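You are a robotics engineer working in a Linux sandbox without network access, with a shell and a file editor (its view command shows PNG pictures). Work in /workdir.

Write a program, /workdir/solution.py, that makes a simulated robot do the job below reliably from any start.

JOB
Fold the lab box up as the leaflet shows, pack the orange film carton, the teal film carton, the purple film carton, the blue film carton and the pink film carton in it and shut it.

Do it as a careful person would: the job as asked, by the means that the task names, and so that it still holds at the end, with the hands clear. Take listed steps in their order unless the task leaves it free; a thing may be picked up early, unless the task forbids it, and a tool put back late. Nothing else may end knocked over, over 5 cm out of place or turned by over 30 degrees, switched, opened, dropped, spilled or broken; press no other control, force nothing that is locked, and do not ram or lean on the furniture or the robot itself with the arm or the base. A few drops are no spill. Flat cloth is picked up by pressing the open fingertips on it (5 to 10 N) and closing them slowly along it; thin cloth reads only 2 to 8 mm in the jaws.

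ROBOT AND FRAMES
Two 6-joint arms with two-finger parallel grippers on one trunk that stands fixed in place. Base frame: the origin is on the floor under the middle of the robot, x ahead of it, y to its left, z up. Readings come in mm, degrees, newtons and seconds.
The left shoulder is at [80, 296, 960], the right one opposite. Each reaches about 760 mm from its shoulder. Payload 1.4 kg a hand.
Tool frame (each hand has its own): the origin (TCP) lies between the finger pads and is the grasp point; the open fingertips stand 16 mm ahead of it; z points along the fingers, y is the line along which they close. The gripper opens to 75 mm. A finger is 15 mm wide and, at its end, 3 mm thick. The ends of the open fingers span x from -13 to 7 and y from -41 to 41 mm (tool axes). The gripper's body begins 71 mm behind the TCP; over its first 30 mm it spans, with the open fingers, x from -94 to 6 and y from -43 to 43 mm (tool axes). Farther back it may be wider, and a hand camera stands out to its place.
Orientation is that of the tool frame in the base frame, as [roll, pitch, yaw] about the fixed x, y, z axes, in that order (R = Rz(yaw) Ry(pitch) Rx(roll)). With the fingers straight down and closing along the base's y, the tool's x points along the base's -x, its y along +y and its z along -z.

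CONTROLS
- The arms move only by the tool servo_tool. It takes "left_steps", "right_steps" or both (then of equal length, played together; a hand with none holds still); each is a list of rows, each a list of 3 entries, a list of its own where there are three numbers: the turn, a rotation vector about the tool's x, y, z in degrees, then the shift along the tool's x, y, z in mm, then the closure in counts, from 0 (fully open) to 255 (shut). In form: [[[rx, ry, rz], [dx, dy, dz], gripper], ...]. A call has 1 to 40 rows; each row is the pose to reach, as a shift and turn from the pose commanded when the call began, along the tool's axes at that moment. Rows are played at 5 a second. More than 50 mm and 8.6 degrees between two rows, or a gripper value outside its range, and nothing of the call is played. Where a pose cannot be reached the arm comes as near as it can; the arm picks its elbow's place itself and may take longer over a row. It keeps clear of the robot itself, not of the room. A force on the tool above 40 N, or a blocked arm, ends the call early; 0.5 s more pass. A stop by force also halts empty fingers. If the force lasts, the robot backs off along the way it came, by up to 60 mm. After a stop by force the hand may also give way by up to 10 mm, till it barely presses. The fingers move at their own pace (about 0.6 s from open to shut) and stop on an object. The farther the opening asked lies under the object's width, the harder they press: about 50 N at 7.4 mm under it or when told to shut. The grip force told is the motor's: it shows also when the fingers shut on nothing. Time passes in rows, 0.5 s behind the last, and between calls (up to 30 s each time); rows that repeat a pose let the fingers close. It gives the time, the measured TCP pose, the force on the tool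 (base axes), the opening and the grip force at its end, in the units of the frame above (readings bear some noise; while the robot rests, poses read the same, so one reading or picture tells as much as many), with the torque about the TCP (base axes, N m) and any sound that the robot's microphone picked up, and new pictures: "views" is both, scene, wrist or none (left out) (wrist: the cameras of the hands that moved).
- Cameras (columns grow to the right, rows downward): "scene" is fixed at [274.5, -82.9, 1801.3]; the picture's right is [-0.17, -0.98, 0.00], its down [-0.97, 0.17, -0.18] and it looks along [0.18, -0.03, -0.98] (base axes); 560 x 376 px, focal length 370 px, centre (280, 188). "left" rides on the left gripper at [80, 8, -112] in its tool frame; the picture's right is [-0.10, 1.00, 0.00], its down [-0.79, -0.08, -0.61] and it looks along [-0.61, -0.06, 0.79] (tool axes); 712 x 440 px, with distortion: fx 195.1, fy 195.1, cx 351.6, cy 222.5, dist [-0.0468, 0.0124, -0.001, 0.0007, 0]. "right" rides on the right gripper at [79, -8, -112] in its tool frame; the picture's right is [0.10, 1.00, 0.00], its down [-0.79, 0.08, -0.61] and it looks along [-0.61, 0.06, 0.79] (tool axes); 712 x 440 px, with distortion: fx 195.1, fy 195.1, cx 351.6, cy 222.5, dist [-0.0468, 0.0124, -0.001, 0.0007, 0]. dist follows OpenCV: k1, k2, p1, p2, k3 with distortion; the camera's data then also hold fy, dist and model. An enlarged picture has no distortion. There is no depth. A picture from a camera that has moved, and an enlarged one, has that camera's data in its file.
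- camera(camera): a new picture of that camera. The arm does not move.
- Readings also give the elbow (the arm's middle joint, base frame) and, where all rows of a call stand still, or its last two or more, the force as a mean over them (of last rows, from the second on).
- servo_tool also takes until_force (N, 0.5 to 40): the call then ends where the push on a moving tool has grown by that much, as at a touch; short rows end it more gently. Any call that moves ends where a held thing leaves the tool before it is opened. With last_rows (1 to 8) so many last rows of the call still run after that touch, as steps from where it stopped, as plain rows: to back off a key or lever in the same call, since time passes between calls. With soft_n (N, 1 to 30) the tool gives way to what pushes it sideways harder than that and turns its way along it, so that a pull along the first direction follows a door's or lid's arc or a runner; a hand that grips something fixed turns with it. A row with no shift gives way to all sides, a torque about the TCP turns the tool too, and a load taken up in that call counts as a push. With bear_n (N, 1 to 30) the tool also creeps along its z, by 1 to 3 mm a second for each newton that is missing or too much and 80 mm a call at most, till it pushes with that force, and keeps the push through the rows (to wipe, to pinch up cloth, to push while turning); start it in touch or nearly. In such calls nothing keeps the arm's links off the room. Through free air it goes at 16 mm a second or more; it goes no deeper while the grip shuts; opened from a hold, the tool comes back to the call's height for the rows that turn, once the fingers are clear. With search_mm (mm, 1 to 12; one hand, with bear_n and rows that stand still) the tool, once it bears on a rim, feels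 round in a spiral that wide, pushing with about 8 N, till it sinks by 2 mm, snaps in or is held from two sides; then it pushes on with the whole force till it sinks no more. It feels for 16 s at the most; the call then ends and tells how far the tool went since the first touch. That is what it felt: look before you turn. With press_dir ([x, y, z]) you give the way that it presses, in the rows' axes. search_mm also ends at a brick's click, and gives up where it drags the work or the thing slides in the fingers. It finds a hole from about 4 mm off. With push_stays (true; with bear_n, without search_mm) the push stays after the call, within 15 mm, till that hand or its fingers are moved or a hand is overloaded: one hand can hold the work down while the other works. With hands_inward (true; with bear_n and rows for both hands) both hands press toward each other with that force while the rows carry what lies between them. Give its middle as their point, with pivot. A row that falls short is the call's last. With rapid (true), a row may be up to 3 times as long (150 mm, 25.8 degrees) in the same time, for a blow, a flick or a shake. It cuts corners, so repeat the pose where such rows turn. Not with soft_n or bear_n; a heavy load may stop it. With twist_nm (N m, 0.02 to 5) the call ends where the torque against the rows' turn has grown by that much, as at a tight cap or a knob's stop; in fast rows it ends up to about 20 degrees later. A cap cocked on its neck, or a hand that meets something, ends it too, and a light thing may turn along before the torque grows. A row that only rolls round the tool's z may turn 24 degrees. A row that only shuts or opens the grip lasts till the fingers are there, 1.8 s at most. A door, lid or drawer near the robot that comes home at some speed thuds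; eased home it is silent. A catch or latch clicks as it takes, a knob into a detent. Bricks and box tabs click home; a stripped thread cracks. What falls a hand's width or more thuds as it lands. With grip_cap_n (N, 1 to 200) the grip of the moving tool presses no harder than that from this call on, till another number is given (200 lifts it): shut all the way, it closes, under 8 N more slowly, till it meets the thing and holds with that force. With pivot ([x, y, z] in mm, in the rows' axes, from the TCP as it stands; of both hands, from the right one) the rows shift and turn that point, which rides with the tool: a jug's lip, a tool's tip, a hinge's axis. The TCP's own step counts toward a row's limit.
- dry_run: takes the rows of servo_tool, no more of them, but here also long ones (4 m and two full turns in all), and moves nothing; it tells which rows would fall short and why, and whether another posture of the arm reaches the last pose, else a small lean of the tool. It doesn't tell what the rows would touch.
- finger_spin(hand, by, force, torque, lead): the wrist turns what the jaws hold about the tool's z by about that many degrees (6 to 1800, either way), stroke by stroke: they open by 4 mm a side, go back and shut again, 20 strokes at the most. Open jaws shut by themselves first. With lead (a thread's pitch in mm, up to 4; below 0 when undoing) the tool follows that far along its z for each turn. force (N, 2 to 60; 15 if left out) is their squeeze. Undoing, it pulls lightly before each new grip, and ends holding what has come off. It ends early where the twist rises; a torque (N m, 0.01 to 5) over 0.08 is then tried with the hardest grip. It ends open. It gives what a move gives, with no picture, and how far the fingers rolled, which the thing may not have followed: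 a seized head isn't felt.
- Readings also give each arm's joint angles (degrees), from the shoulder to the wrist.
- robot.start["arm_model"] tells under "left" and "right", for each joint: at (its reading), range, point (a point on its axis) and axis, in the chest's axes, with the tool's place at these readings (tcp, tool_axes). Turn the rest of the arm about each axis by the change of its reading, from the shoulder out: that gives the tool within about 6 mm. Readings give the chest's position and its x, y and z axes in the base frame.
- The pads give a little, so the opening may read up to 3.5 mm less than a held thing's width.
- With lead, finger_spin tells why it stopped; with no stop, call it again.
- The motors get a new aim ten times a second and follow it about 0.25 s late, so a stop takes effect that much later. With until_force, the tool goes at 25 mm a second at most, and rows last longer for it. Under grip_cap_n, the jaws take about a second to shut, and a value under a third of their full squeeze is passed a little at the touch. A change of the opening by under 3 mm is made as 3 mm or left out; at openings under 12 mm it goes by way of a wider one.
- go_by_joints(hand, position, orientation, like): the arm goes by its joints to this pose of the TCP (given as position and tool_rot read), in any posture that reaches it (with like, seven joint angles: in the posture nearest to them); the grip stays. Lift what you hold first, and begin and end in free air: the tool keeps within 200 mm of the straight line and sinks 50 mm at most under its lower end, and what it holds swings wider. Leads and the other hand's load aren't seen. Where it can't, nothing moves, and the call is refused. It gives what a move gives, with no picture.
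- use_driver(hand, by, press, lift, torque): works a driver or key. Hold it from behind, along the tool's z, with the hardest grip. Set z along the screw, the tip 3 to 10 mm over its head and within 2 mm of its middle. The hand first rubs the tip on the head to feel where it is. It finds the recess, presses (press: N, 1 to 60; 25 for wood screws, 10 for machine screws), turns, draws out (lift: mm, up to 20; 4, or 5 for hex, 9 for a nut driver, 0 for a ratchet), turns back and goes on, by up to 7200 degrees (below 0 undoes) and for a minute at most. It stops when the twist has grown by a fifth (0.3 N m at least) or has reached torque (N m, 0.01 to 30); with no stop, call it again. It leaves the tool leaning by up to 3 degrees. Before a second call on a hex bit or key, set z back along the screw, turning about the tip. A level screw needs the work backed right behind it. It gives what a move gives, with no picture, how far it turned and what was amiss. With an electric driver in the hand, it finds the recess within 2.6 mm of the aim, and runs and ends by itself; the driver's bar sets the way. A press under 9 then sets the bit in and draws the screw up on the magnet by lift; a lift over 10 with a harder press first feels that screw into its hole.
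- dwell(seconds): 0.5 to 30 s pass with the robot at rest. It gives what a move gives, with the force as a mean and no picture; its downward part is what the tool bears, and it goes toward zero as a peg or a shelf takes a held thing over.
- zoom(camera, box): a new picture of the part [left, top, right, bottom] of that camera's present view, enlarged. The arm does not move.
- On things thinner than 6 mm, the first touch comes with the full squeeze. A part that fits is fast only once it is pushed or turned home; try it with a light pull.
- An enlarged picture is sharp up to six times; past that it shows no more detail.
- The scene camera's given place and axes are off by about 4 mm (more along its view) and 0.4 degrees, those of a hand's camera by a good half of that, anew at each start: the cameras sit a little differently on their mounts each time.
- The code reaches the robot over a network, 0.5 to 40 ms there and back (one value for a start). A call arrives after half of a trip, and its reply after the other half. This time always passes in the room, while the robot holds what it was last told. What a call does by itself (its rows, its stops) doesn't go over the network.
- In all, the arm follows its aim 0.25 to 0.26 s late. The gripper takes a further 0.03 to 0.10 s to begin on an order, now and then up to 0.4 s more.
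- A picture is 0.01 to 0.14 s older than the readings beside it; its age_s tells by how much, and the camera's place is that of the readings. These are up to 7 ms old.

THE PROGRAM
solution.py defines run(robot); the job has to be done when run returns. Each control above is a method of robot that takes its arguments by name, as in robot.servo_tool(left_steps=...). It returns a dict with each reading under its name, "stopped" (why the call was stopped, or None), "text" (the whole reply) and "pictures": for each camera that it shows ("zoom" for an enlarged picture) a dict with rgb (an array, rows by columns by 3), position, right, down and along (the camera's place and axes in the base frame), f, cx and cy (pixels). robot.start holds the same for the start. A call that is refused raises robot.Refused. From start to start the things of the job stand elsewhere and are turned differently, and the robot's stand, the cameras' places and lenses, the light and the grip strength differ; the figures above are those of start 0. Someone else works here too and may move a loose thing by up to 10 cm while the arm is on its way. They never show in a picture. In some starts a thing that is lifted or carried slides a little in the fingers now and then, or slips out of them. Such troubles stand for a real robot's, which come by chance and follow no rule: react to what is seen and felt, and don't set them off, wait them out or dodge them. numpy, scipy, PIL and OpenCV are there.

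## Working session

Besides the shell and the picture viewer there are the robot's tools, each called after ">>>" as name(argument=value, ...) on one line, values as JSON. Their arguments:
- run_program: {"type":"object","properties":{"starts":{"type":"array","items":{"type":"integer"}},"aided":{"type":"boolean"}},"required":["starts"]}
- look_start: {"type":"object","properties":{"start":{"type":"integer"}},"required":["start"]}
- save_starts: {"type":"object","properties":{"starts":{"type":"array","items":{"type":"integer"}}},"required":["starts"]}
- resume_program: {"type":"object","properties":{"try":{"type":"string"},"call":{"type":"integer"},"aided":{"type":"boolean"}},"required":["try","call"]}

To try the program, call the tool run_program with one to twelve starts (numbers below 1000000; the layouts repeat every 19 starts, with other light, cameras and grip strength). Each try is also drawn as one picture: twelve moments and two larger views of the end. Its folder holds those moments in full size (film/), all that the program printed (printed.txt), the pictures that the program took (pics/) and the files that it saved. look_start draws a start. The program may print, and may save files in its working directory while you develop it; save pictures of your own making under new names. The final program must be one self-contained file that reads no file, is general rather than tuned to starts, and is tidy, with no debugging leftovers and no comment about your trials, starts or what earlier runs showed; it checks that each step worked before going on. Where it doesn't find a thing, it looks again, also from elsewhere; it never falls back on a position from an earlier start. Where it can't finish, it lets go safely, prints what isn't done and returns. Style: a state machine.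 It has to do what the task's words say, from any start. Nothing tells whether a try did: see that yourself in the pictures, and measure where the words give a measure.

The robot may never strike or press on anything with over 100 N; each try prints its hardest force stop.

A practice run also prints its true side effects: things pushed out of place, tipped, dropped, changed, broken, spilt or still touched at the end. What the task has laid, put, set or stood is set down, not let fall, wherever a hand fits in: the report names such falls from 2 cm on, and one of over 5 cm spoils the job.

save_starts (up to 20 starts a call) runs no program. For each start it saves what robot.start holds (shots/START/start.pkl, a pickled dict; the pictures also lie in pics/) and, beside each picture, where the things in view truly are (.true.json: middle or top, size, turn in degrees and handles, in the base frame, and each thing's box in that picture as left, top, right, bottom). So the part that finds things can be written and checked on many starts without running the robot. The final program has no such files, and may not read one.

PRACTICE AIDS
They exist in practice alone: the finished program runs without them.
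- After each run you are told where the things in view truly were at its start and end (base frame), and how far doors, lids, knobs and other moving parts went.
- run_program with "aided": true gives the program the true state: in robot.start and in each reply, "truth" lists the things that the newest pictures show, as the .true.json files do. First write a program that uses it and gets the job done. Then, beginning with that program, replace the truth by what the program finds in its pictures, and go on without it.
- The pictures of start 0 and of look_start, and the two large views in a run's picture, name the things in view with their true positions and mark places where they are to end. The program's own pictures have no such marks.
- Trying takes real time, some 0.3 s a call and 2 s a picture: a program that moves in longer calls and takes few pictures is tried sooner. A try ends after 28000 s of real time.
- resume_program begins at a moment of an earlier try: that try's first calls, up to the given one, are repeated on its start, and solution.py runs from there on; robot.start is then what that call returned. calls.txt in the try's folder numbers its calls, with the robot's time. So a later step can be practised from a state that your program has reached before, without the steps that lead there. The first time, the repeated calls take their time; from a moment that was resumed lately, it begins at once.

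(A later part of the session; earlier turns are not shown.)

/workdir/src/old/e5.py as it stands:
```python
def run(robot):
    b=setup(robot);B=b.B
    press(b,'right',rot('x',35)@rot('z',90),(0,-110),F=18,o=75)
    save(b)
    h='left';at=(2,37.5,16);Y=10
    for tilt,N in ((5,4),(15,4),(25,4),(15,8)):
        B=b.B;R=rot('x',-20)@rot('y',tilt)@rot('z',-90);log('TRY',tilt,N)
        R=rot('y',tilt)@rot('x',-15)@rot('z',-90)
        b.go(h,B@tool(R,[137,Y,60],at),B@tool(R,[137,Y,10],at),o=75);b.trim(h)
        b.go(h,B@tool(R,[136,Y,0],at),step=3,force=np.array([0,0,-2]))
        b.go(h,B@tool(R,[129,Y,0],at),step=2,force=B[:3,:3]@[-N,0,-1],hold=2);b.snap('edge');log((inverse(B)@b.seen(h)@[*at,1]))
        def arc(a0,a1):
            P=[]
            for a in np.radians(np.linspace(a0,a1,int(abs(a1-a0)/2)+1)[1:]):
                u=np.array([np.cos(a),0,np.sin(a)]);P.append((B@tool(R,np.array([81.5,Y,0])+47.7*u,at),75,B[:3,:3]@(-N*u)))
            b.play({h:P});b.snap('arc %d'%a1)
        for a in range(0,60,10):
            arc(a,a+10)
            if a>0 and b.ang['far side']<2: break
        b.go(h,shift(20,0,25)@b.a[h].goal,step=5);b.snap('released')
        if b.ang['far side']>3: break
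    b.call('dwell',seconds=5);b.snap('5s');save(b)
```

```bash
cd /workdir && cat src/a_geom.py src/b_model.py src/c_picture.py
```

```text
import numpy as np
import cv2
from scipy.spatial.transform import Rotation

HANDS = ("left", "right")
SIDE = {"left": 1, "right": -1}


# ---------------------------------------------------------------- poses and arm kinematics

def rot(axis, degrees):
    c, s = np.cos(np.radians(degrees)), np.sin(np.radians(degrees))
    return np.array({"x": [[1, 0, 0], [0, c, -s], [0, s, c]],
                     "y": [[c, 0, s], [0, 1, 0], [-s, 0, c]],
                     "z": [[c, -s, 0], [s, c, 0], [0, 0, 1]]}[axis], float)


def pose(rotation=np.eye(3), position=(0, 0, 0)):
    T = np.eye(4)
    T[:3, :3], T[:3, 3] = rotation, position
    return T


def shift(x, y, z):
    return pose(position=(x, y, z))


def inverse(T):
    return pose(T[:3, :3].T, -T[:3, :3].T @ T[:3, 3])


def apply(T, points):
    return np.asarray(points, float) @ T[:3, :3].T + T[:3, 3]


def turn_of(rotation):
    """Rotation vector in degrees."""
    return Rotation.from_matrix(rotation).as_rotvec(degrees=True)


def turned(vector):
    return cv2.Rodrigues(np.radians(np.asarray(vector, float)))[0]


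def blend(A, B, s):
    rotation = A[:3, :3] @ turned(s * turn_of(A[:3, :3].T @ B[:3, :3]))
    return pose(rotation, (1 - s) * A[:3, 3] + s * B[:3, 3])


def unit(v):
    v = np.asarray(v, float)
    return v / np.linalg.norm(v, axis=-1, keepdims=True)


def wrap(degrees, period=360):
    return (degrees + period / 2) % period - period / 2


def yaw_of(T):
    return np.degrees(np.arctan2(T[1, 0], T[0, 0]))


DOWN = np.diag([-1.0, 1.0, -1.0])
SHOULDER, UPPER_ARM, FOREARM, ELBOW_SET, WRIST, HAND, FINGER_SET = 20, 264, 245, 60, 74.2, 166.1, 44
JOINT_RANGE = np.array([[-148, 173], [-88, 118], [2, 175], [-88, 88], [2, 178], [-118, 118]], float)


def arm_base(hand):
    return np.array([60.0, 300.0 * SIDE[hand], 960.0])


def chain(hand, q):
    """The tool's pose, and a point and the axis of each joint."""
    s = SIDE[hand]
    links = [("z", -s, q[0], (SHOULDER, 0, 0)), ("y", 1, q[1], (0, 0, UPPER_ARM)),
             ("y", 1, q[2], (-ELBOW_SET, 0, FOREARM)), ("y", 1, q[3], (0, 0, WRIST)),
             ("x", -s, q[4] - 90, (0, 0, 0)), ("z", -s, q[5], (FINGER_SET, 0, HAND))]
    R, p, points, axes = np.eye(3), arm_base(hand), [], []
    for axis, sign, angle, link in links:
        points.append(p)
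        axes.append(sign * R[:, "xyz".index(axis)])
        R = R @ rot(axis, sign * angle)
        p = p + R @ link
    return pose(R, p), np.array(points), np.array(axes)


def forward(hand, q):
    return chain(hand, q)[0]


def jacobian(hand, q):
    """Tool shift (mm) and turn (degrees) for each degree of each joint."""
    T, points, axes = chain(hand, q)
    return np.vstack([np.radians(np.cross(axes, T[:3, 3] - points)).T, axes.T])


def joints_for(hand, T):
    """Joint angles for a tool pose, and the margin in degrees to the nearest limit."""
    s = SIDE[hand]
    wrist = apply(T, (-FINGER_SET, 0, -HAND)) - arm_base(hand)
    heading = np.degrees(np.arctan2(wrist[1], wrist[0]))
    M = rot("z", -heading) @ T[:3, :3]
    pitch = np.arctan2(M[0, 2], M[2, 2])
    lean = np.degrees(-np.arcsin(np.clip(M[1, 2], -1, 1)))
    roll = np.degrees(np.arctan2(M[1, 0], M[1, 1]))
    out = np.hypot(wrist[0], wrist[1]) - SHOULDER - WRIST * np.sin(pitch)
    up = wrist[2] - WRIST * np.cos(pitch)
    fore = np.hypot(FOREARM, ELBOW_SET)
    cosine = (out ** 2 + up ** 2 - UPPER_ARM ** 2 - fore ** 2) / (2 * UPPER_ARM * fore)
    bend = np.arccos(np.clip(cosine, -1, 1))
    q2 = np.arctan2(out, up) - np.arctan2(fore * np.sin(bend), UPPER_ARM + fore * np.cos(bend))
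    q3 = bend + np.arctan2(ELBOW_SET, FOREARM)
    q = np.array([-s * heading, np.degrees(q2), np.degrees(q3), wrap(np.degrees(pitch - q2 - q3)),
                  90 - s * lean, -s * roll])
    stretch = np.degrees(bend) - 12 - 200 * max(cosine - 1, 0)
    return q, min((q - JOINT_RANGE[:, 0]).min(), (JOINT_RANGE[:, 1] - q).min(), stretch)


# ---------------------------------------------------------------- the box
# Box frame: origin on the table under the middle of the floor panel, y towards the front wall,
# z up. "far" is the +x side, "near" the -x side. Outlines are those of the flat blank.

CARD = 3.0
HALF_X, HALF_Y, WALL = 81.5, 76.5, 48.0
EAR_Y = 73.2


def mirrored(points):
    return [(-x, y) for x, y in points[::-1]]


def symmetric(points):
    return points + mirrored(points)


def build_panels():
    """name: (parent, point on the crease, crease direction, outline, indices of its cut edges)"""
    inner = [(78, 131.6), (75.3, 176.8), (62.7, 176.8), (59.6, 179.8), (29.4, 179.8), (26.7, 176.8)]
    panels = {
        "floor": (None, (0, 0), (1, 0), symmetric([(81.5, -76.5), (81.5, 76.5)]), ()),
        "front": ("floor", (0, 76.5), (1, 0), symmetric([(82.7, 76.5), (82.7, 124.6)]), (0, 2)),
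        "rim": ("front", (0, 124.6), (1, 0), symmetric([(78.3, 124.6), (78, 131.6)]), (0, 2)),
        "inner": ("rim", (0, 131.6), (1, 0), symmetric(inner), range(11)),
        "back": ("floor", (0, -76.5), (-1, 0), symmetric([(81.3, -124.3), (81.3, -76.5)]), (0, 2)),
        "lid": ("back", (0, -124.3), (-1, 0), symmetric([(77.3, -267.6), (77.3, -124.3)]), ()),
        "flap": ("lid", (0, -267.6), (-1, 0), symmetric([(59.8, -306.7), (71.6, -267.6)]), (0, 1, 2)),
    }
    side = [(81.5, -73.2), (129.2, -73.2), (129.2, 73.2), (81.5, 73.2)]
    front_ear = [(85, 73.2), (127.1, 73.2), (127.1, 113), (117, 132.5), (85, 132.5)]
    back_ear = [(85, -128.1), (117, -128.1), (127.1, -108.6), (127.1, -73.2), (85, -73.2)]
    wing = [(77.3, -260.3), (116.4, -244.5), (116.4, -174.8), (108.7, -159), (101, -147),
            (91.2, -136.7), (85, -132.5), (77.3, -131)]
    for name, s in (("far", 1), ("near", -1)):
        for part, parent, point, axis, outline, cut in (
                ("side", "floor", (s * 81.5, 0), (0, -s), side, (1,)),
                ("front ear", name + " side", (0, 73.2), (1, 0), front_ear, (1, 2, 3, 4)),
                ("back ear", name + " side", (0, -73.2), (-1, 0), back_ear, (0, 1, 2, 4)),
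                ("wing", "lid", (s * 77.3, 0), (0, -s), wing, range(7))):
            if s < 0:
                outline, cut = mirrored(outline), [(-2 - i) % len(outline) for i in cut]
            panels[f"{name} {part}"] = (parent, point, axis, outline, cut)
    return panels


PANELS = build_panels()
SLOTS = [[(x, 67.5), (x, 72.2), (x + 36.5, 72.2), (x + 36.5, 67.5)] for x in (-63, 26.5)]


def panel_poses(angles):
    """For each panel, the map from the flat blank to the box folded by these crease angles."""
    poses = {None: np.eye(4)}
    for name, (parent, point, axis, _, _) in PANELS.items():
        R, p = turned(np.array([*axis, 0]) * angles.get(name, 0.0)), np.array([*point, CARD / 2])
        poses[name] = poses[parent] @ pose(R, p - R @ p)
    return poses


def edge_samples(outline, edges, spacing):
    """Points along edges of an anticlockwise outline, with outward normals."""
    points, normals = [], []
    for i in edges:
        a, b = np.array(outline[i], float), np.array(outline[(i + 1) % len(outline)], float)
        count = int(np.linalg.norm(b - a) / spacing - 0.5)
        for k in range(count):
            points.append([*(a + (b - a) * (k + 1) / (count + 1)), 0])
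            normals.append(unit([b[1] - a[1], a[0] - b[0], 0]))
    return np.reshape(points, (-1, 3)), np.reshape(normals, (-1, 3))


def inside(outline, points):
    """Which points lie in the convex hull of an outline."""
    hull = cv2.convexHull(np.float32(outline))[:, 0]
    along, to = np.roll(hull, -1, 0) - hull, points[..., None, :2] - hull
    return (along[:, 0] * to[..., 1] - along[:, 1] * to[..., 0] > 0).all(-1)


def blank_edges():
    """Samples of the flat blank's border with the table."""
    parts = [edge_samples(p[3], p[4], 4) for p in PANELS.values()]
    points, normals = (np.vstack(x) for x in zip(*parts))
    free = ~np.any([inside(p[3], points + 6 * normals) for p in PANELS.values()], axis=0)
    parts = [(points[free], normals[free])] + [edge_samples(s, (0, 2), 4) for s in SLOTS]
    return tuple(np.vstack(x) for x in zip(*parts))


# ---------------------------------------------------------------- pictures

class Picture:
    """A picture with its lens. `place` is the camera's pose as the robot reports it."""

    def __init__(self, data):
        self.rgb = np.asarray(data["rgb"], np.float32)
        self.height, self.width = self.rgb.shape[:2]
        self.focal = np.array([data["f"], data.get("fy") or data["f"]], float)
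        self.centre = np.array([data["cx"], data["cy"]], float) - 0.5
        self.lens = np.zeros(5) if data.get("dist") is None else np.array(data["dist"], float)
        axes = np.column_stack([data["right"], data["down"], data["along"]])
        self.place = pose(Rotation.from_matrix(axes).as_matrix(), data["position"])

    def project(self, points):
        """Pixels of points given in the camera's frame."""
        depth = np.maximum(points[..., 2], 1.0)
        x, y = points[..., 0] / depth, points[..., 1] / depth
        k1, k2, p1, p2, k3 = self.lens
        r = np.minimum(x * x + y * y, 9)
        gain = 1 + r * (k1 + r * (k2 + r * k3))
        bent = np.stack([x * gain + 2 * p1 * x * y + p2 * (r + 2 * x * x),
                         y * gain + p1 * (r + 2 * y * y) + 2 * p2 * x * y], -1)
        return np.clip(bent * self.focal + self.centre, -9999, 9999)

    def rays(self, pixels):
        matrix = np.array([[self.focal[0], 0, self.centre[0]], [0, self.focal[1], self.centre[1]], [0, 0, 1]])
        flat = cv2.undistortPoints(np.asarray(pixels, float).reshape(-1, 1, 2), matrix, self.lens)[:, 0]
        return unit(np.column_stack([flat, np.ones(len(flat))]))

    def holds(self, pixels, border=3):
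        return ((pixels > border) & (pixels < np.array([self.width, self.height]) - 1 - border)).all(-1)


def sample(image, pixels):
    flat = np.asarray(pixels, np.float32).reshape(-1, 2)
    padded = np.resize(flat, (-(-len(flat) // 256), 256, 2))
    values = cv2.remap(image, padded, None, cv2.INTER_LINEAR, borderMode=cv2.BORDER_REPLICATE)
    return values.reshape(-1, *image.shape[2:])[:len(flat)].reshape(*np.shape(pixels)[:-1], *image.shape[2:])
```

```bash
cd /workdir && cat src/f_motion.py src/k_fold.py src/d_tips.py
```

```text
# ---------------------------------------------------------------- moving the soft arms

STIFFNESS = np.array([80, 80, 80, 10, 10, 10.0])          # N m per radian
STICTION = np.array([0.42, 1.05, 0.78, 0.6, 0.62, 0.6])   # degrees by which a joint trails its command
SAG = np.array([0, 0.17, 0.11, 0.03, 0, 0])
TIP = (0, 0, 16)
WIDEST = 75


class Trouble(Exception):
    """A step did not go as it should."""


class Aim:
    """Where a hand is to be: its point `at` on `place` of a frame, turned from straight down by `turn`,
    with the fingers at `opening` and that point pushing with `force`."""

    def __init__(self, frame, place, turn, opening, at=TIP, force=(0, 0, 0)):
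        rotation = frame[:3, :3] @ turn @ DOWN
        self.at, self.opening = np.array(at, float), opening
        self.pose = pose(rotation, apply(frame, place) - rotation @ self.at)
        self.force = frame[:3, :3] @ np.array(force, float)

    @staticmethod
    def of(T, opening, at=TIP, force=(0, 0, 0)):
        return Aim(np.eye(4), apply(T, at), T[:3, :3] @ DOWN, opening, at, force)

    def rows_from(self, start, pace):
        way = np.linalg.norm(apply(self.pose, self.at) - apply(start.pose, self.at))
        turn = np.linalg.norm(turn_of(start.pose[:3, :3].T @ self.pose[:3, :3]))
        push = np.abs(self.force - start.force) / (1.5, 1.5, 6)
        return int(np.ceil(max(1, way / pace, turn / min(pace / 2, 8), *push) - 0.01))

    def part_from(self, start, s):
        pivot = shift(*self.at)
        T = blend(start.pose @ pivot, self.pose @ pivot, s) @ inverse(pivot)
        return Aim.of(T, self.opening, (1 - s) * start.at + s * self.at, (1 - s) * start.force + s * self.force)


class Arm:
    def __init__(self, hand, reply):
        self.hand = hand
        self.error = np.zeros(6)     # true joint angles less the read ones
        self.heading = np.zeros(6)   # the way each joint last went
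        self.read(reply)
        self.forget_command()
        self.mount = inverse(self.reading) @ Picture(reply["pictures"][hand]).place

    def read(self, reply):
        def get(name):
            return reply[f"{self.hand}_{name}"]
        self.reading = pose(Rotation.from_euler("xyz", get("tool_rot"), degrees=True).as_matrix(), get("position"))
        self.joints = np.delete(get("joint angles"), 2)
        self.opening, self.grip, self.force = get("opening"), get("grip_force"), np.array(get("contact_force"))

    @property
    def pose(self):
        return forward(self.hand, self.joints + self.error)

    def forget_command(self):
        self.command, self.in_step = self.reading, False
        self.aim = Aim.of(self.pose, self.opening)

    def commands(self, aims):
        """The poses to command so that friction, sag and load leave the hand at these aims."""
        last = self.joints
        for aim in aims:
            q = joints_for(self.hand, aim.pose)[0] - self.error
            self.heading = np.clip(self.heading + (q - last) / 0.03, -1, 1)
            T, points, axes = chain(self.hand, q)
            torque = np.cross(axes, apply(T, aim.at) - points) @ aim.force / 1000
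            lead = STICTION * self.heading - SAG + np.degrees(torque / STIFFNESS)
            last = q
            yield forward(self.hand, np.clip(q + lead, JOINT_RANGE[:, 0] + 1.5, JOINT_RANGE[:, 1] - 1.5))


class Rig:
    """The robot's controls, in terms of aims."""

    def __init__(self, robot):
        self.robot, self.reply = robot, robot.start
        self.arms = {hand: Arm(hand, robot.start) for hand in HANDS}

    def call(self, control, **arguments):
        try:
            reply = getattr(self.robot, control)(**arguments)
        except self.robot.Refused as refusal:
            raise Trouble(f"{control} was refused: {refusal}")
        if "left_position" in reply:
            self.reply = reply
            for arm in self.arms.values():
                arm.read(reply)
        return reply

    def jump(self, hand, T):
        """Go through free air by the joints; this also makes the commanded pose known."""
        angles = Rotation.from_matrix(T[:3, :3]).as_euler("xyz", degrees=True)
        reply = self.call("go_by_joints", hand=hand, position=T[:3, 3].tolist(), orientation=angles.tolist())
        self.arms[hand].forget_command()
        if reply["stopped"]:
            raise Trouble(reply["stopped"])
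        self.arms[hand].command, self.arms[hand].in_step = T, True

    def recover(self, hand):
        """After a stop the commanded pose is known only roughly. In free air, set it anew."""
        arm = self.arms[hand]
        if not arm.in_step:
            aim = arm.aim
            self.jump(hand, arm.command)
            arm.aim = aim

    def move(self, hand, *aims, pace=25, **options):
        return self.move_together({hand: aims}, pace, **options)

    def move_together(self, paths, pace=25, **options):
        """Lead hands through equally many aims, by at most `pace` mm a row."""
        dense, last = {hand: [] for hand in paths}, {hand: self.arms[hand].aim for hand in paths}
        for aims in zip(*paths.values()):
            count = max(aim.rows_from(last[hand], pace) for hand, aim in zip(paths, aims))
            for hand, aim in zip(paths, aims):
                dense[hand] += [aim.part_from(last[hand], (k + 1) / count) for k in range(count)]
                last[hand] = aim
        poses = {hand: [self.arms[hand].command, *self.arms[hand].commands(dense[hand])] for hand in paths}
        rows = []
        for k, aims in enumerate(zip(*dense.values())):
            steps = [inverse(p[k]) @ p[k + 1] for p in poses.values()]
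            count = 1 + int(max(max(np.linalg.norm(D[:3, 3]) / 48, np.linalg.norm(turn_of(D[:3, :3])) / 8.4)
                                for D in steps))
            rows += [{hand: (blend(poses[hand][k], poses[hand][k + 1], (i + 1) / count), aim)
                      for hand, aim in zip(paths, aims)} for i in range(count)]
        for first in range(0, len(rows), 40):
            self.play(rows[first:first + 40], options)
        return self.reply

    def play(self, rows, options):
        steps = {}
        for hand in rows[0]:
            origin = inverse(self.arms[hand].command)
            steps[hand + "_steps"] = [
                [turn_of((origin @ T)[:3, :3]).tolist(), (origin @ T)[:3, 3].tolist(),
                 int(np.clip(round(255 * (1 - aim.opening / WIDEST)), 0, 255))]
                for T, aim in (row[hand] for row in rows)]
        reply = self.call("servo_tool", **steps, **options)
        short = reply["stopped"] or ("out of reach" in reply["text"] and "a pose was out of reach")
        for hand, (T, aim) in rows[-1].items():
            self.arms[hand].command, self.arms[hand].aim = T, aim
            if short:
                self.arms[hand].forget_command()
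        if short:
            raise Trouble(short)

    def wait(self, seconds):
        self.call("dwell", seconds=seconds)

    def picture(self, camera):
        return Picture(self.call("camera", camera=camera)["pictures"][camera])


# ---------------------------------------------------------------- one hand on one flat panel

class PanelGrip:
    """A hand that straddles a flat panel: the inner fingertip by its crease, the outer one at its edge.
    The frame stands on the table under the crease, with x towards the edge. A lean is towards -x."""

    PRESS = 25

    def __init__(self, rig, hand, frame, length, yaw):
        self.rig, self.hand, self.frame, self.length, self.yaw = rig, hand, frame, length, yaw
        self.arm = rig.arms[hand]
        self.inner = -np.sign(np.sin(np.radians(-yaw)))
        self.x, self.z = -8.0, CARD

    def aim(self, lean, opening, press=0, up=0, width=None):
        at = (0, self.inner * ((opening if width is None else width) / 2 + 1.5), TIP[2])
        turn = rot("y", -lean) @ rot("z", self.yaw)
        return Aim(self.frame, (self.x, 0, self.z + up), turn, opening, at, (0, 0, -press))

    def move(self, *aims, **options):
        self.rig.move(self.hand, *aims, **options)

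    def span(self, angle):
        return self.length * np.cos(np.radians(angle + 6))

    def land(self, angle):
        opening, self.x, self.z = self.span(angle) + 16, -8.0, CARD
        self.move(self.aim(-3, opening, up=self.length))
        self.rig.recover(self.hand)
        self.move(self.aim(-3, opening, up=8), self.aim(-3, opening, 4, up=-2), self.aim(-3, opening, 10), pace=8)

    def rock(self, angle, most):
        """Pinch the panel, which rests at `angle`, and roll over the inner tip, so that the outer one lifts the edge."""
        span, lean = self.span(angle), -3 if angle < 5 else -1.5
        opening = span + 1
        self.move(self.aim(lean, self.arm.aim.opening, self.PRESS))
        self.x = -6.0
        try:
            self.move(*[self.aim(lean, opening + gap, self.PRESS) for gap in (10.5, 7, 3.5, 0, 0)])
            if self.arm.grip < (9 if angle < 7 else 20):
                opening -= 3.2
                self.move(*[self.aim(lean + 1, opening, self.PRESS)] * 2)
            self.rep('')
            for lean, seconds in ((15, 3), (24, 7)) if angle < 7 else ((22, 3), (most, 8)):
                self.move(self.aim(lean, opening, self.PRESS, width=span), pace=2.4)
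                self.rep('')
                self.rig.wait(seconds)
            self.move(self.aim(lean, opening + 5, 6))
        except Trouble:
            lean = np.degrees(np.arcsin((inverse(self.frame) @ self.arm.pose)[0, 2]))
        self.move(self.aim(lean, span + 12), self.aim(lean, span + 16, up=12), self.aim(0, span + 16, up=12))

    def clasp(self):
        """Shut the fingers on the panel's faces."""
        self.x = -4.0
        for _ in range(4):
            try:
                self.move(*[self.aim(-3, opening, 12) for opening in np.arange(self.arm.aim.opening - 4, 11, -4)],
                          *[self.aim(-3, 0, 4, width=CARD)] * 3)
                break
            except Trouble:
                continue

    def bend(self, lean, seconds):
        """Hold the clasped panel past upright: a crease keeps only part of its fold."""
        self.move(self.aim(lean, 0, 5, width=CARD), pace=6)
        self.rig.wait(seconds)


FINGERTIP = np.array([7.0, 0.0, 13.6])   # the corner of the shut fingers that the hand camera sees
TIP_THICKNESS = 3.1


def mount_from_fingertips(picture, mount, opening):
    """Correct a hand camera's place on its tool from an enlarged view of the fingertips over card."""
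    eye = mount[:3, 3]
    look = unit((FINGERTIP - eye) * (1, 0, 1))
    up = np.array([look[2], 0, -look[0]])
    step = 0.1
    heights, tips = np.arange(14, -16, -step), []
    warmth = cv2.GaussianBlur(picture.rgb[..., 0] - 0.7 * picture.rgb[..., 2], (0, 0), 1)
    for s in (-1, 1):
        across = s * (opening / 2 + np.arange(-12, 16, step))
        grid = FINGERTIP + heights[:, None, None] * up + across[None, :, None] * np.array([0, 1, 0])
        patch = sample(warmth, picture.project(apply(inverse(mount), grid)))
        dark = np.percentile(patch, 2)
        card = cv2.morphologyEx(patch, cv2.MORPH_CLOSE, np.ones((1, 71)))
        finger = (patch < (dark + card) / 2) & (card > dark + 8) | (patch < dark + 6)
        count, labels, stats, _ = cv2.connectedComponentsWithStats(
            cv2.morphologyEx(finger.astype(np.uint8), cv2.MORPH_OPEN, np.ones((5, 5))))
        if count < 2:
            return None
        best = 1 + stats[1:, cv2.CC_STAT_AREA].argmax()
        top = stats[best, cv2.CC_STAT_TOP]
        rows = [np.flatnonzero(row == best) for row in labels[top + 8:top + 20]]
        if top == 0 or len(rows) < 12 or not all(10 < len(row) < 70 for row in rows):
            return None
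        outer = np.mean([across[row[-1]] for row in rows])
        tips.append(FINGERTIP + heights[top] * up + (0, outer, 0))
    scale = (opening + 2 * TIP_THICKNESS) / (tips[1][1] - tips[0][1])
    return shift(*(FINGERTIP - eye - scale * (np.mean(tips, 0) - eye))) @ mount
```

```bash
cd /workdir && cat src/dev0.py src/dev1.py src/x1.py src/e5.py
```

```text
import pickle, time, sys, os
from scipy.optimize import least_squares
np.set_printoptions(precision=1,suppress=True,linewidth=200)
LOG=open('log.txt','w')
def log(*a): print(*a,file=LOG,flush=True)
NAMES={'left side':'far side','right side':'near side','front wall':'front','wall top':'rim','inner wall':'inner','back wall':'back','lid flap':'flap','lid':'lid','left lid wing':'far wing','right lid wing':'near wing','left front ear':'far front ear','right front ear':'near front ear','left back ear':'far back ear','right back ear':'near back ear'}
class Spy:
    def __init__(s,robot): s.r=robot;s.start=robot.start;s.Refused=robot.Refused;s.n=0;s.ang={};s.things={};s.note(robot.start)
    def note(s,r):
        for t in r.get('truth',[]):
            s.things[t['name']]=t
            if t['name']=='lab box': s.tb=t;s.B=pose(rot('z',t['yaw']-180),t['centre'][:2]+[740])
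            if t['name'][8:] in NAMES: s.ang[NAMES[t['name'][8:]]]=t['now']
    def __getattr__(s,f):
        def call(**k):
            r=getattr(s.r,f)(**k);s.n+=1;s.note(r)
            for l in r['text'].split('\n'):
                if not l.startswith(('stops so','time','left_','right_','chest','left joints','right joints')) and f not in('camera','zoom','dry_run'): log('TEXT',s.n,l[:200])
            return r
        return call
    def state(s): return (s.tb['centre'],s.tb['yaw'],s.tb['tilt'],{k:v for k,v in s.ang.items() if abs(v)>.9})
    def peek(s,at,w=47):
        if 'scene' not in vars(s): s.scene=Picture(s.camera(camera='scene')['pictures']['scene'])
        u=s.scene.project(apply(inverse(s.scene.place)@s.B,at))
        return s.zoom(camera='scene',box=[int(max(0,u[0]-w)),int(max(0,u[1]-w/1.3)),int(min(560,u[0]+w)),int(min(376,u[1]+w/1.3))])
    def angs(s,*names):
        seen=set()
        for n in names:
            if n not in seen: seen|={NAMES.get(t['name'][8:]) for t in s.peek(apply(panel_poses(s.ang)[n],[*np.mean(PANELS[n][3],0),0]))['truth']}
        for h in HANDS:
            if set(names)-seen: seen|={NAMES.get(t['name'][8:]) for t in s.camera(camera=h)['truth']}
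        return [s.ang.get(n) if n in seen else None for n in names]
    def box(s): return (*s.tb['centre'],round(wrap(s.tb['yaw']-180)),s.tb['tilt'])
def save(rig,extra=None):
    s=rig.robot;pickle.dump(({h:{**vars(a),'aim':vars(a.aim)} for h,a in rig.arms.items()},s.ang,s.things,extra),open('/workdir/view/st_%s_%d.pkl'%(os.getcwd().split('/')[-1],s.n),'wb'));log('SAVED',s.n)
def resume(robot,name):
    global S
    S=Spy(robot);S.n=int(name.split('_')[-1]);rig=Rig.__new__(Rig);rig.robot=S;rig.arms={}
    A,S.ang,S.things,rig.extra=pickle.load(open('/workdir/view/st_%s.pkl'%name,'rb'));S.note({'truth':S.things.values()})
    for h,v in A.items():
        a=rig.arms[h]=Arm.__new__(Arm);vars(a).update(v);a.aim=Aim.__new__(Aim);vars(a.aim).update(v['aim'])
    old={h:a.reading for h,a in rig.arms.items()};rig.wait(.5);S.peek((0,0,0))
    assert all(np.abs(old[h]-a.reading).max()<6 for h,a in rig.arms.items()),'wrong call'
    return rig
def tipB(rig,h,at=TIP): return apply(inverse(S.B)@rig.arms[h].pose,at)
def card_score(p):
    im=p.rgb;return (im[...,0]-im[...,2])/(im.sum(-1)+30)
def unhid(u): return ~((u[:,1]>190)&(abs(u[:,0]-350)<60+(u[:,1]-190)))
BP,BN=blank_edges()
def fit_blank(p,C,ranges=(30,20,12,6,3,3),keep=None):
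    im=p.rgb;ch=card_score(p);fine=im[...,0]-im[...,2]*.8;P,N=(BP,BN) if keep is None else (BP[keep(BP)],BN[keep(BP)])
    for rng in ranges:
        X=P.copy();X[:,2]=np.where(((C[:3,3]-P)*N).sum(1)>0,0,3)
        I=inverse(C);Xc=apply(I,X);u=p.project(Xc);t=unit(p.project(apply(I,X+np.cross(N,[0,0,.5])))-u+1e-9);n=np.c_[-t[:,1],t[:,0]];n*=np.sign(((p.project(apply(I,X+.5*N))-u)*n).sum(1))[:,None]
        ok=(Xc[:,2]>20)&p.holds(u)&unhid(u)
        s=np.arange(-rng-2,rng+2.1,.5);v=sample(ch if rng>4 else fine,u[:,None]+s[None,:,None]*n[:,None])
        g=v[:,:-4]-v[:,4:];k=np.clip(g.argmax(1),1,g.shape[1]-2);i=np.arange(len(k));a,b,c=g[i,k-1],g[i,k],g[i,k+1]
        d=s[2:-2][k]+.5*np.clip(.5*(a-c)/(a-2*b+c-1e-9),-1,1);ok&=b>(0.03 if rng>4 else 8)
        tg=u+d[:,None]*n
        f=lambda x:((p.project(apply(inverse(C@pose(turned(x[:3]),x[3:])),X[ok]))-tg[ok])*n[ok]).sum(1)
        o=least_squares(f,np.zeros(6),loss='cauchy',f_scale=max(.4,rng/8),max_nfev=8);C=C@pose(turned(o.x[:3]),o.x[3:])
    return C,ok.sum(),np.median(abs(o.fun))
def setup(robot):
    global S
    S=Spy(robot);rig=Rig(S)
    for h in HANDS: rig.jump(h,pose(DOWN,[300,300*SIDE[h],980]))
    S.peek((0,0,0))
    for h in HANDS:
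        a=rig.arms[h];D=[];Ts=[S.B@pose(DOWN,[-20,0,80]),S.B@pose(DOWN,[-20,60*SIDE[h],180]),S.B@pose(rot('z',-70*SIDE[h])@DOWN,[60,60*SIDE[h],80])]
        for k,T in enumerate(Ts):
            rig.move(h,Aim.of(T,75))
            if k==0: a.mount=mount_from_fingertips(Picture(rig.call('zoom',camera=h,box=[275,155,430,250])['pictures']['zoom']),a.mount,75)
            C,n,e=fit_blank(rig.picture(h),inverse(S.B)@a.pose@a.mount);D.append((a.joints,S.B@C@inverse(a.mount)))
        def res(x): return np.r_[np.concatenate([np.r_[forward(h,q+x)[:3,3]-U[:3,3],3*turn_of(forward(h,q+x)[:3,:3]@U[:3,:3].T)] for q,U in D]),x/3]
        o=least_squares(res,np.zeros(6));a.error=o.x;log('calib',h,o.x,o.fun.std());a.aim=Aim.of(a.pose,75)
        rig.move(h,Aim.of(pose(DOWN,[320,300*SIDE[h],920]),75))
    return rig
_S=pickle.load(open('/workdir/view/col.pkl','rb'))[0];_S[1]=(0,-44,0,-110,27);_S[:,4]=np.maximum(_S[:,4],2)
_I=_S[:,0].astype(int);_d=np.flatnonzero(_I==1);_J=np.r_[_I,_I[_d]+1];_X=_S[np.r_[np.arange(len(_I)),_d],1:]
def spheres(h,T,o):
    q=joints_for(h,T)[0];_,P,X=chain(h,q);s=SIDE[h]
    F=[T@np.diag([1,s,1,1.])]+[T@shift(0,k*o/2,0)@np.diag([1,k,1,1.]) for k in(1,-1)]
    z=T[:3,2];x=X[4]*-s;F.append(pose(np.c_[x,np.cross(z,x),z],P[4]))
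    z=unit(P[4]-P[3]);F.append(pose(np.c_[x,np.cross(z,x),z],P[4]))
    z=unit(P[3]-P[2]);y=X[3];F.append(pose(np.c_[np.cross(y,z),y,z],P[3]));F=np.array(F)[_J]
    return np.einsum('kij,kj->ki',F[:,:3,:3],_X[:,:3])+F[:,:3,3]
def gap(a,b): return (np.linalg.norm(a[...,:,None,:]-b[...,None,:,:],axis=-1)-_X[:,3][:,None]-_X[:,3]).min()
def bodygap(a):
    k=_J<5;a=a[k];r=_X[k,3]
    return min((np.hypot(np.maximum(a[:,0]-163,0),np.maximum(abs(a[:,2]-841)-21,0))-r).min(),(np.hypot(a[:,0]-60,abs(a[:,1])-300)-60-r)[_J[k]<3].min())
def loaded(h,T,F,at=(0,0,16)):
    q=joints_for(h,T)[0];U,pts,axs=chain(h,q);return forward(h,q+np.degrees(np.cross(axs,apply(U,at)-pts)@np.array(F)/1000/STIFFNESS))
def lowgap(a): return (a[:,2]-_X[:,3]-740)[(_J==0)|(_J>2)].min()

def check(B,L,R):
    """L,R: lists of (T in box frame, opening, force in box frame)"""
    out=[];S={}
    for h,P in zip(HANDS,(L,R)):
        Ts=[(U,o) for T,o,F in P for U in (B@T,loaded(h,B@T,B[:3,:3]@np.array(F,float)))]
        S[h]=np.array([spheres(h,U,o) for U,o in Ts])
        out+=[h[0],round(min(joints_for(h,U)[1] for U,o in Ts)),round(min(bodygap(a) for a in S[h])),round(min(lowgap(a) for a in S[h][::2]))]
    return out+['gap',round(gap(S['left'][:,None],S['right'][None]))]
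_play=Rig.play
def play(self,rows,options):
    worst={}
    for row in rows[::2]+rows[-1:]:
        for k in (0,1):
            Ts={h:((row[h][0] if k else row[h][1].pose),row[h][1].opening) if h in row else ((a.command if k else a.pose),a.opening) for h,a in self.arms.items()}
            Sp={h:spheres(h,*Ts[h]) for h in HANDS}
            v={'gap':gap(*Sp.values())-8,'body':min(bodygap(Sp[h]) for h in row)-5,'joint':min(joints_for(h,Ts[h][0])[1] for h in row)-2,'low':99 if k else min(lowgap(Sp[h]) for h in row)-15}
            for n in v: worst[n]=min(worst.get(n,99),v[n])
    bad={n:round(v) for n,v in worst.items() if v<0}
    if bad: log('TIGHT',S.n+1,bad)
    return _play(self,rows,options)
Rig.play=play
def crease(B,name,along=0):
    _,p,ax,_,_=PANELS[name];return B@pose(rot('z',np.degrees(np.arctan2(ax[0],-ax[1]))),[p[0]+along*abs(ax[0]),p[1]+along*abs(ax[1]),0])
def stand_up(rig,h,name,length,yawB,along=0,rock=35,need=35,clasp=True,names=None):
    F=crease(S.B,name,along);g=PanelGrip(rig,h,F,length,wrap(yawB+yaw_of(S.B)-yaw_of(F)));a=g.arm;names=names or [name]
    def rep(t):
        th=S.angs(*names);T=inverse(crease(S.B,name,along))@a.pose
        out.append('%s F%.0f'%(th,a.grip))
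    g.rep=rep
    rig.move(h,g.aim(-3,length+20,up=70))
    for k in range(7):
        th=sum(x or 0 for x in S.angs(*names));g.frame=crease(S.B,name,along);g.land(th);out=[]
        if th>=need: break
        g.rock(th,rock);log(name,k,th,'|',' | '.join(out),S.box())
    log('  rest',th)
    if clasp: g.clasp();log('  clasp',g.arm.opening,S.angs(*names),S.box());assert 1<a.opening<4
    return g
def let_go(rig,g,name,B1=None):
    if B1 is not None: g.frame=B1@inverse(S.B)@g.frame
    rig.move(g.hand,g.aim(-2,0,up=1,width=3),pace=6);rig.move(g.hand,*[g.aim(-2,28,up=2,width=0)]*3,g.aim(-2,28,up=70,width=0));log('  free',S.angs(name),S.box(),rig.reply['time_s'])
def park(rig,h): rig.move(h,Aim.of(pose(DOWN,[320,300*SIDE[h],920]),40))
def press_on(rig,h,XY,turn,force=20,opening=70,z=3):
    B=S.B;A=lambda up,F=0:Aim(B,(*XY,z+up),turn,opening,force=(0,0,-F))
    rig.move(h,A(80));rig.recover(h);rig.move(h,A(10));rig.move(h,A(-2,4),A(0,force),A(0,force),pace=6);return A
def ear(rig,h,name,top,wait=9,first=True):
    sx=1 if 'far' in name else -1;sy=SIDE[h];side=name.split()[0]+' side';S.angs(side);B=S.B
    turn=rot('x',-15*sy)@rot('z',65*sy)
    def A(t,F=0,up=0,r=38):
        P=panel_poses({**S.ang,name:t})[name];p=apply(P,(sx*110,sy*(73.2+r),0))
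        return Aim(B,p+(0,0,up),turn,0,(7,0,16),P[:3,2]*F)
    rig.move(h,A(-45,up=50),A(-45));rig.move(h,*[A(t,max(0,t)/60) for t in np.linspace(-45,top,14)],pace=12);rig.wait(wait)
    log(name,top,S.angs(name,side),S.box(),rig.arms[h].force)
    rig.move(h,*[A(t) for t in np.linspace(top,40,8)],A(40,up=50),pace=15);log('  rest',S.angs(name,side),S.box())
def snap(rig,at=(0,0,20),w=62,name=None):
    im=S.peek(at,w)['pictures']['zoom']['rgb'];snap.n=getattr(snap,'n',0)+1;cv2.imwrite('s%02d.png'%snap.n,im[...,::-1])
def wsnap(rig,h):
    im=rig.picture(h).rgb;snap.n=getattr(snap,'n',0)+1;cv2.imwrite('s%02d.png'%snap.n,im[...,::-1].astype(np.uint8))
def nudge_side(rig,h,name):
    sx=1 if 'far' in name else -1;B=S.B;A=lambda X,z:Aim(B,(sx*X,30*SIDE[h],z),rot('x',-25*SIDE[h])@rot('z',70*SIDE[h]),0)
    rig.move(h,A(115,90),A(115,36));rig.move(h,A(76,36),A(76,36),A(105,36),pace=6);rig.move(h,A(105,90))
W3=['front','rim','inner']
def push_over(rig,h,name,length,turn,top=160,along=0,press=12,t0=35):
    F=crease(S.B,name,along);turn=F[:3,:3].T@S.B[:3,:3]@turn;r=length-10
    def A(t,f=0,up=0):
        R=rot('y',-t);return Aim(F,R@(r,0,-1.5)+(4*np.sin(np.radians(t)),0,1.5+up),turn,0,force=R@(0,0,f))
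    t0=S.ang[name]-30;rig.move(h,A(t0,up=55),A(t0))
    rig.move(h,*[A(t,np.interp(t,(t0,70,120,top),(0,3,3,press))) for t in np.linspace(t0,top,24)],pace=5);rig.wait(12)
    log(name,top,S.angs(name),S.box(),rig.arms[h].force,apply(inverse(F)@rig.arms[h].pose,TIP))
    rig.move(h,A(top-10),A(120),A(90,up=3),A(75,up=3),A(75,up=50),pace=8);log('  rest',S.angs(name),S.state()[3])
def front(rig):
    h='left';a=rig.arms[h]
    F=crease(S.B,'rim',-12);g=PanelGrip(rig,h,F,52.2,-90);g.rep=lambda t:log('  ',S.angs(*W3),g.arm.grip)
    rig.move(h,g.aim(-3,65,up=90))
    for th in (0,10):
        g.land(th);g.rock(th,25);log('rest',S.angs(*W3),S.box())
    rig.move(h,g.aim(-3,0,up=70));save(rig)
def roll(rig):
    h='left';B=S.B;a=rig.arms[h]
    def A(Y,z,lean,o,fy,fz): return Aim(B,(-10,Y,z),rot('x',-lean),o,(0,-o/2,16),(0,-fy,-fz))
    last=np.array([190,4,45,0,0,0.]);rig.move(h,A(190,45,45,0,0,0),A(*last))
    for P in ((161,4,45,0,0,0),(146,35,45,0,1,-1),(120,62,35,0,2,-1),(92,76,25,38,2,0),(58,78,25,38,2,1),(42,56,25,38,0,3),(42,38,10,38,0,5),(42,20,0,38,0,5),(58,20,0,22,0,4),(72,20,0,2,0,2)):
        P=np.array(P,float);n=int(max(np.hypot(*(P[:2]-last[:2]))/6,abs(P[3]-last[3])/4,1))
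        try: rig.move(h,*[A(*p) for p in np.linspace(last,P,n+1)[1:]],pace=4)
        except Trouble: rig.move(h,A(*P),A(*P))
        last=P
        log(P,S.angs(*W3),[S.ang[k] for k in('far side','near side','far front ear','near front ear')],tipB(rig,h,(0,-a.opening/2,16)),a.opening,a.grip,a.force,S.box()[:2]);wsnap(rig,h)
    rig.move(h,*[A(60,20,0,26,0,0)]*3,A(60,100,0,26,0,0));log(S.angs(*W3));wsnap(rig,h);save(rig)
exec(open('/workdir/src/x1.py').read())
def run(robot):
    rig=resume(robot,'039_start5_157')
    for h,o,s,e in (('right','left',-1,'back'),('left','right',1,'front')):
        park(rig,h);A=press_on(rig,o,(-4,-50*s),rot('x',33*s)@rot('z',90*s),opening=0)
        if s<0:
            for n in ('far side','near side'):
                top=140
                for k in range(4):
                    push_over(rig,h,n,47.7,rot('x',20)@rot('z',-65),top,along=-20,press=9)
                    if S.ang[n]>85: break
                    top+=min(14,(87.5-S.ang[n])/.6)
            save(rig)
        for n in ('far','near'): ear(rig,h,'%s %s ear'%(n,e),130)
        if s<0: park(rig,h);rig.move(o,A(0),A(80))
    for n in('far side','near side'): nudge_side(rig,h,n);log(S.angs(n))
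    save(rig)
    front(rig);roll(rig)
```

```bash
cd /workdir && ./lg 047 | tail -40; ls runs/047_start5; cat tools/mont.py; python3 tools/mont.py view/m47.png 3 0.75 runs/047_start5/s0[3-9].png runs/047_start5/s1*.png
```

```text
  rest [84.2] {'far side': 84.2, 'near side': 77.4}
far side 158.83333333333334 [140.0] (344.0, 20.0, 741.0, -2, 0) [ 5.2 -1.7 10.1] [-21.1  -3.8  12.8]
  rest [84.2] {'far side': 84.2, 'near side': 77.4}
TIGHT 189 {'body': 0, 'joint': 0}
TIGHT 190 {'joint': 0}
near side 140 [145.5] (345.0, 20.0, 741.0, -2, 0) [-7.9 -1.9  9. ] [-33.2   0.8  24.5]
  rest [86.7] {'far side': 84.2, 'near front ear': -12.2, 'near side': 86.7, 'near back ear': -12.2}
SAVED 194
far back ear 130 [144.3, 70.5] (345.0, 20.0, 741.0, -2, 0) [-3.3 -3.   0.5]
  rest [85.7, 70.3] (345.0, 20.0, 741.0, -2, 0)
near back ear 130 [125.0, 80.3] (345.0, 20.0, 741.0, -2, 0) [-2.2 -3.2  1.6]
  rest [73.8, 80.3] (345.0, 20.0, 741.0, -2, 0)
far front ear 130 [143.8, 73.1] (345.0, 20.0, 741.0, -2, 0) [-5.1  2.3  1.5]
  rest [85.4, 73.2] (345.0, 20.0, 741.0, -2, 0)
near front ear 130 [131.4, 76.7] (345.0, 20.0, 741.0, -2, 0) [ 2.8  0.1 -0.1]
  rest [77.6, 76.7] (345.0, 20.0, 741.0, -2, 0)
[84.6]
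[87.2]
SAVED 236
   [-0.1, 1.6, 1.0] 9.9
   [-0.1, 10.2, 9.8] 6.9
   [-0.1, 15.3, 14.5] 4.8
rest [-0.0, 0.9, -0.5] (345.0, 20.0, 741.0, -2, 0)
   [-0.1, 2.2, 1.9] 13.2
   [-0.1, 14.2, 13.6] 9.3
   [-0.1, 12.1, 19.0] 9.9
rest [-0.0, 0.7, 7.2] (345.0, 20.0, 741.0, -2, 0)
SAVED 268
[161.   4.  45.   0.   0.   0.] [-0.0, 0.5, 6.9] [84.6, 87.2, 85.4, 77.6] [-12.6 174.4   0.4] 0.0 37.4 [ 2.4 10.3  0.3] (345.0, 20.0)
[146.  35.  45.   0.   1.  -1.] [10.5, 14.2, 20.5] [84.6, 87.2, 85.4, 77.6] [-11.3 156.4  31.3] 0.0 37.6 [ 3.7  6.2 -0.5] (345.0, 19.0)
[120.  62.  35.   0.   2.  -1.] [50.1, 9.6, 15.0] [84.6, 82.5, 85.4, 81.0] [-10.2 118.1  63.5] 0.0 37.0 [-0.5  2.1 -2.9] (345.0, 19.0)
[92. 76. 25. 38.  2.  0.] [74.8, 8.0, 13.5] [84.6, 80.9, 87.2, 86.3] [-9.6 90.  76.5] 37.7 0.1 [-1.4  1.9 -3.2] (345.0, 19.0)
[58. 78. 25. 38.  2.  1.] [90.9, 13.2, 17.7] [84.6, 80.9, 94.2, 92.6] [-10.   62.4  75.7] 37.7 0.0 [-3.4  5.9  1.7] (345.0, 19.0)
[42. 56. 25. 38.  0.  3.] [91.6, 45.7, 27.4] [84.6, 81.0, 102.7, 98.0] [-10.5  48.2  59. ] 37.7 0.0 [-1.5  4.4  9.8] (345.0, 19.0)
[42. 38. 10. 38.  0.  5.] [91.2, 40.3, 61.1] [84.6, 82.2, 98.6, 95.9] [-10.4  47.7  49. ] 37.7 0.1 [-3.2  5.4 11.3] (345.0, 19.0)
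[42. 20.  0. 38.  0.  5.] [90.7, 41.3, 92.0] [84.6, 84.6, 92.6, 92.6] [-9.9 38.1 24.9] 38.1 1.2 [-3.5  3.1  7.5] (345.0, 19.0)
[58. 20.  0. 22.  0.  4.] [89.0, 43.7, 108.5] [84.6, 85.8, 89.5, 89.5] [-8.5 55.1 23.2] 23.7 14.5 [ 2.9 -2.1  5.5] (345.0, 19.0)
[72. 20.  0.  2.  0.  2.] [90.6, 56.6, 122.6] [84.6, 87.7, 90.0, 90.0] [-8.6 69.3 22.8] 8.1 44.5 [ 2.1 -3.7  3.3] (345.0, 19.0)
[51.4, 25.8, 63.2]
SAVED 302
calls.txt
film
film.png
log.txt
pics
printed.txt
s01.png
s02.png
s03.png
s04.png
s05.png
s06.png
s07.png
s08.png
s09.png
s10.png
s11.png
solution.py
import sys
from PIL import Image, ImageDraw
def mont(files,out,cols=2,scale=1.0,label=True):
    ims=[Image.open(f).convert('RGB') for f in files]
    ims=[i.resize((int(i.width*scale),int(i.height*scale)),Image.LANCZOS) for i in ims]
    w=max(i.width for i in ims);h=max(i.height for i in ims)
    rows=(len(ims)+cols-1)//cols
    M=Image.new('RGB',(w*cols,h*rows))
    d=ImageDraw.Draw(M)
    for k,i in enumerate(ims):
        M.paste(i,((k%cols)*w,(k//cols)*h))
        if label: d.text(((k%cols)*w+3,(k//cols)*h+3),'/'.join(files[k].split('/')[-3:]),fill=(255,255,0))
    M.save(out)
if __name__=='__main__':
    mont(sys.argv[4:],sys.argv[1],int(sys.argv[2]),float(sys.argv[3]))
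```

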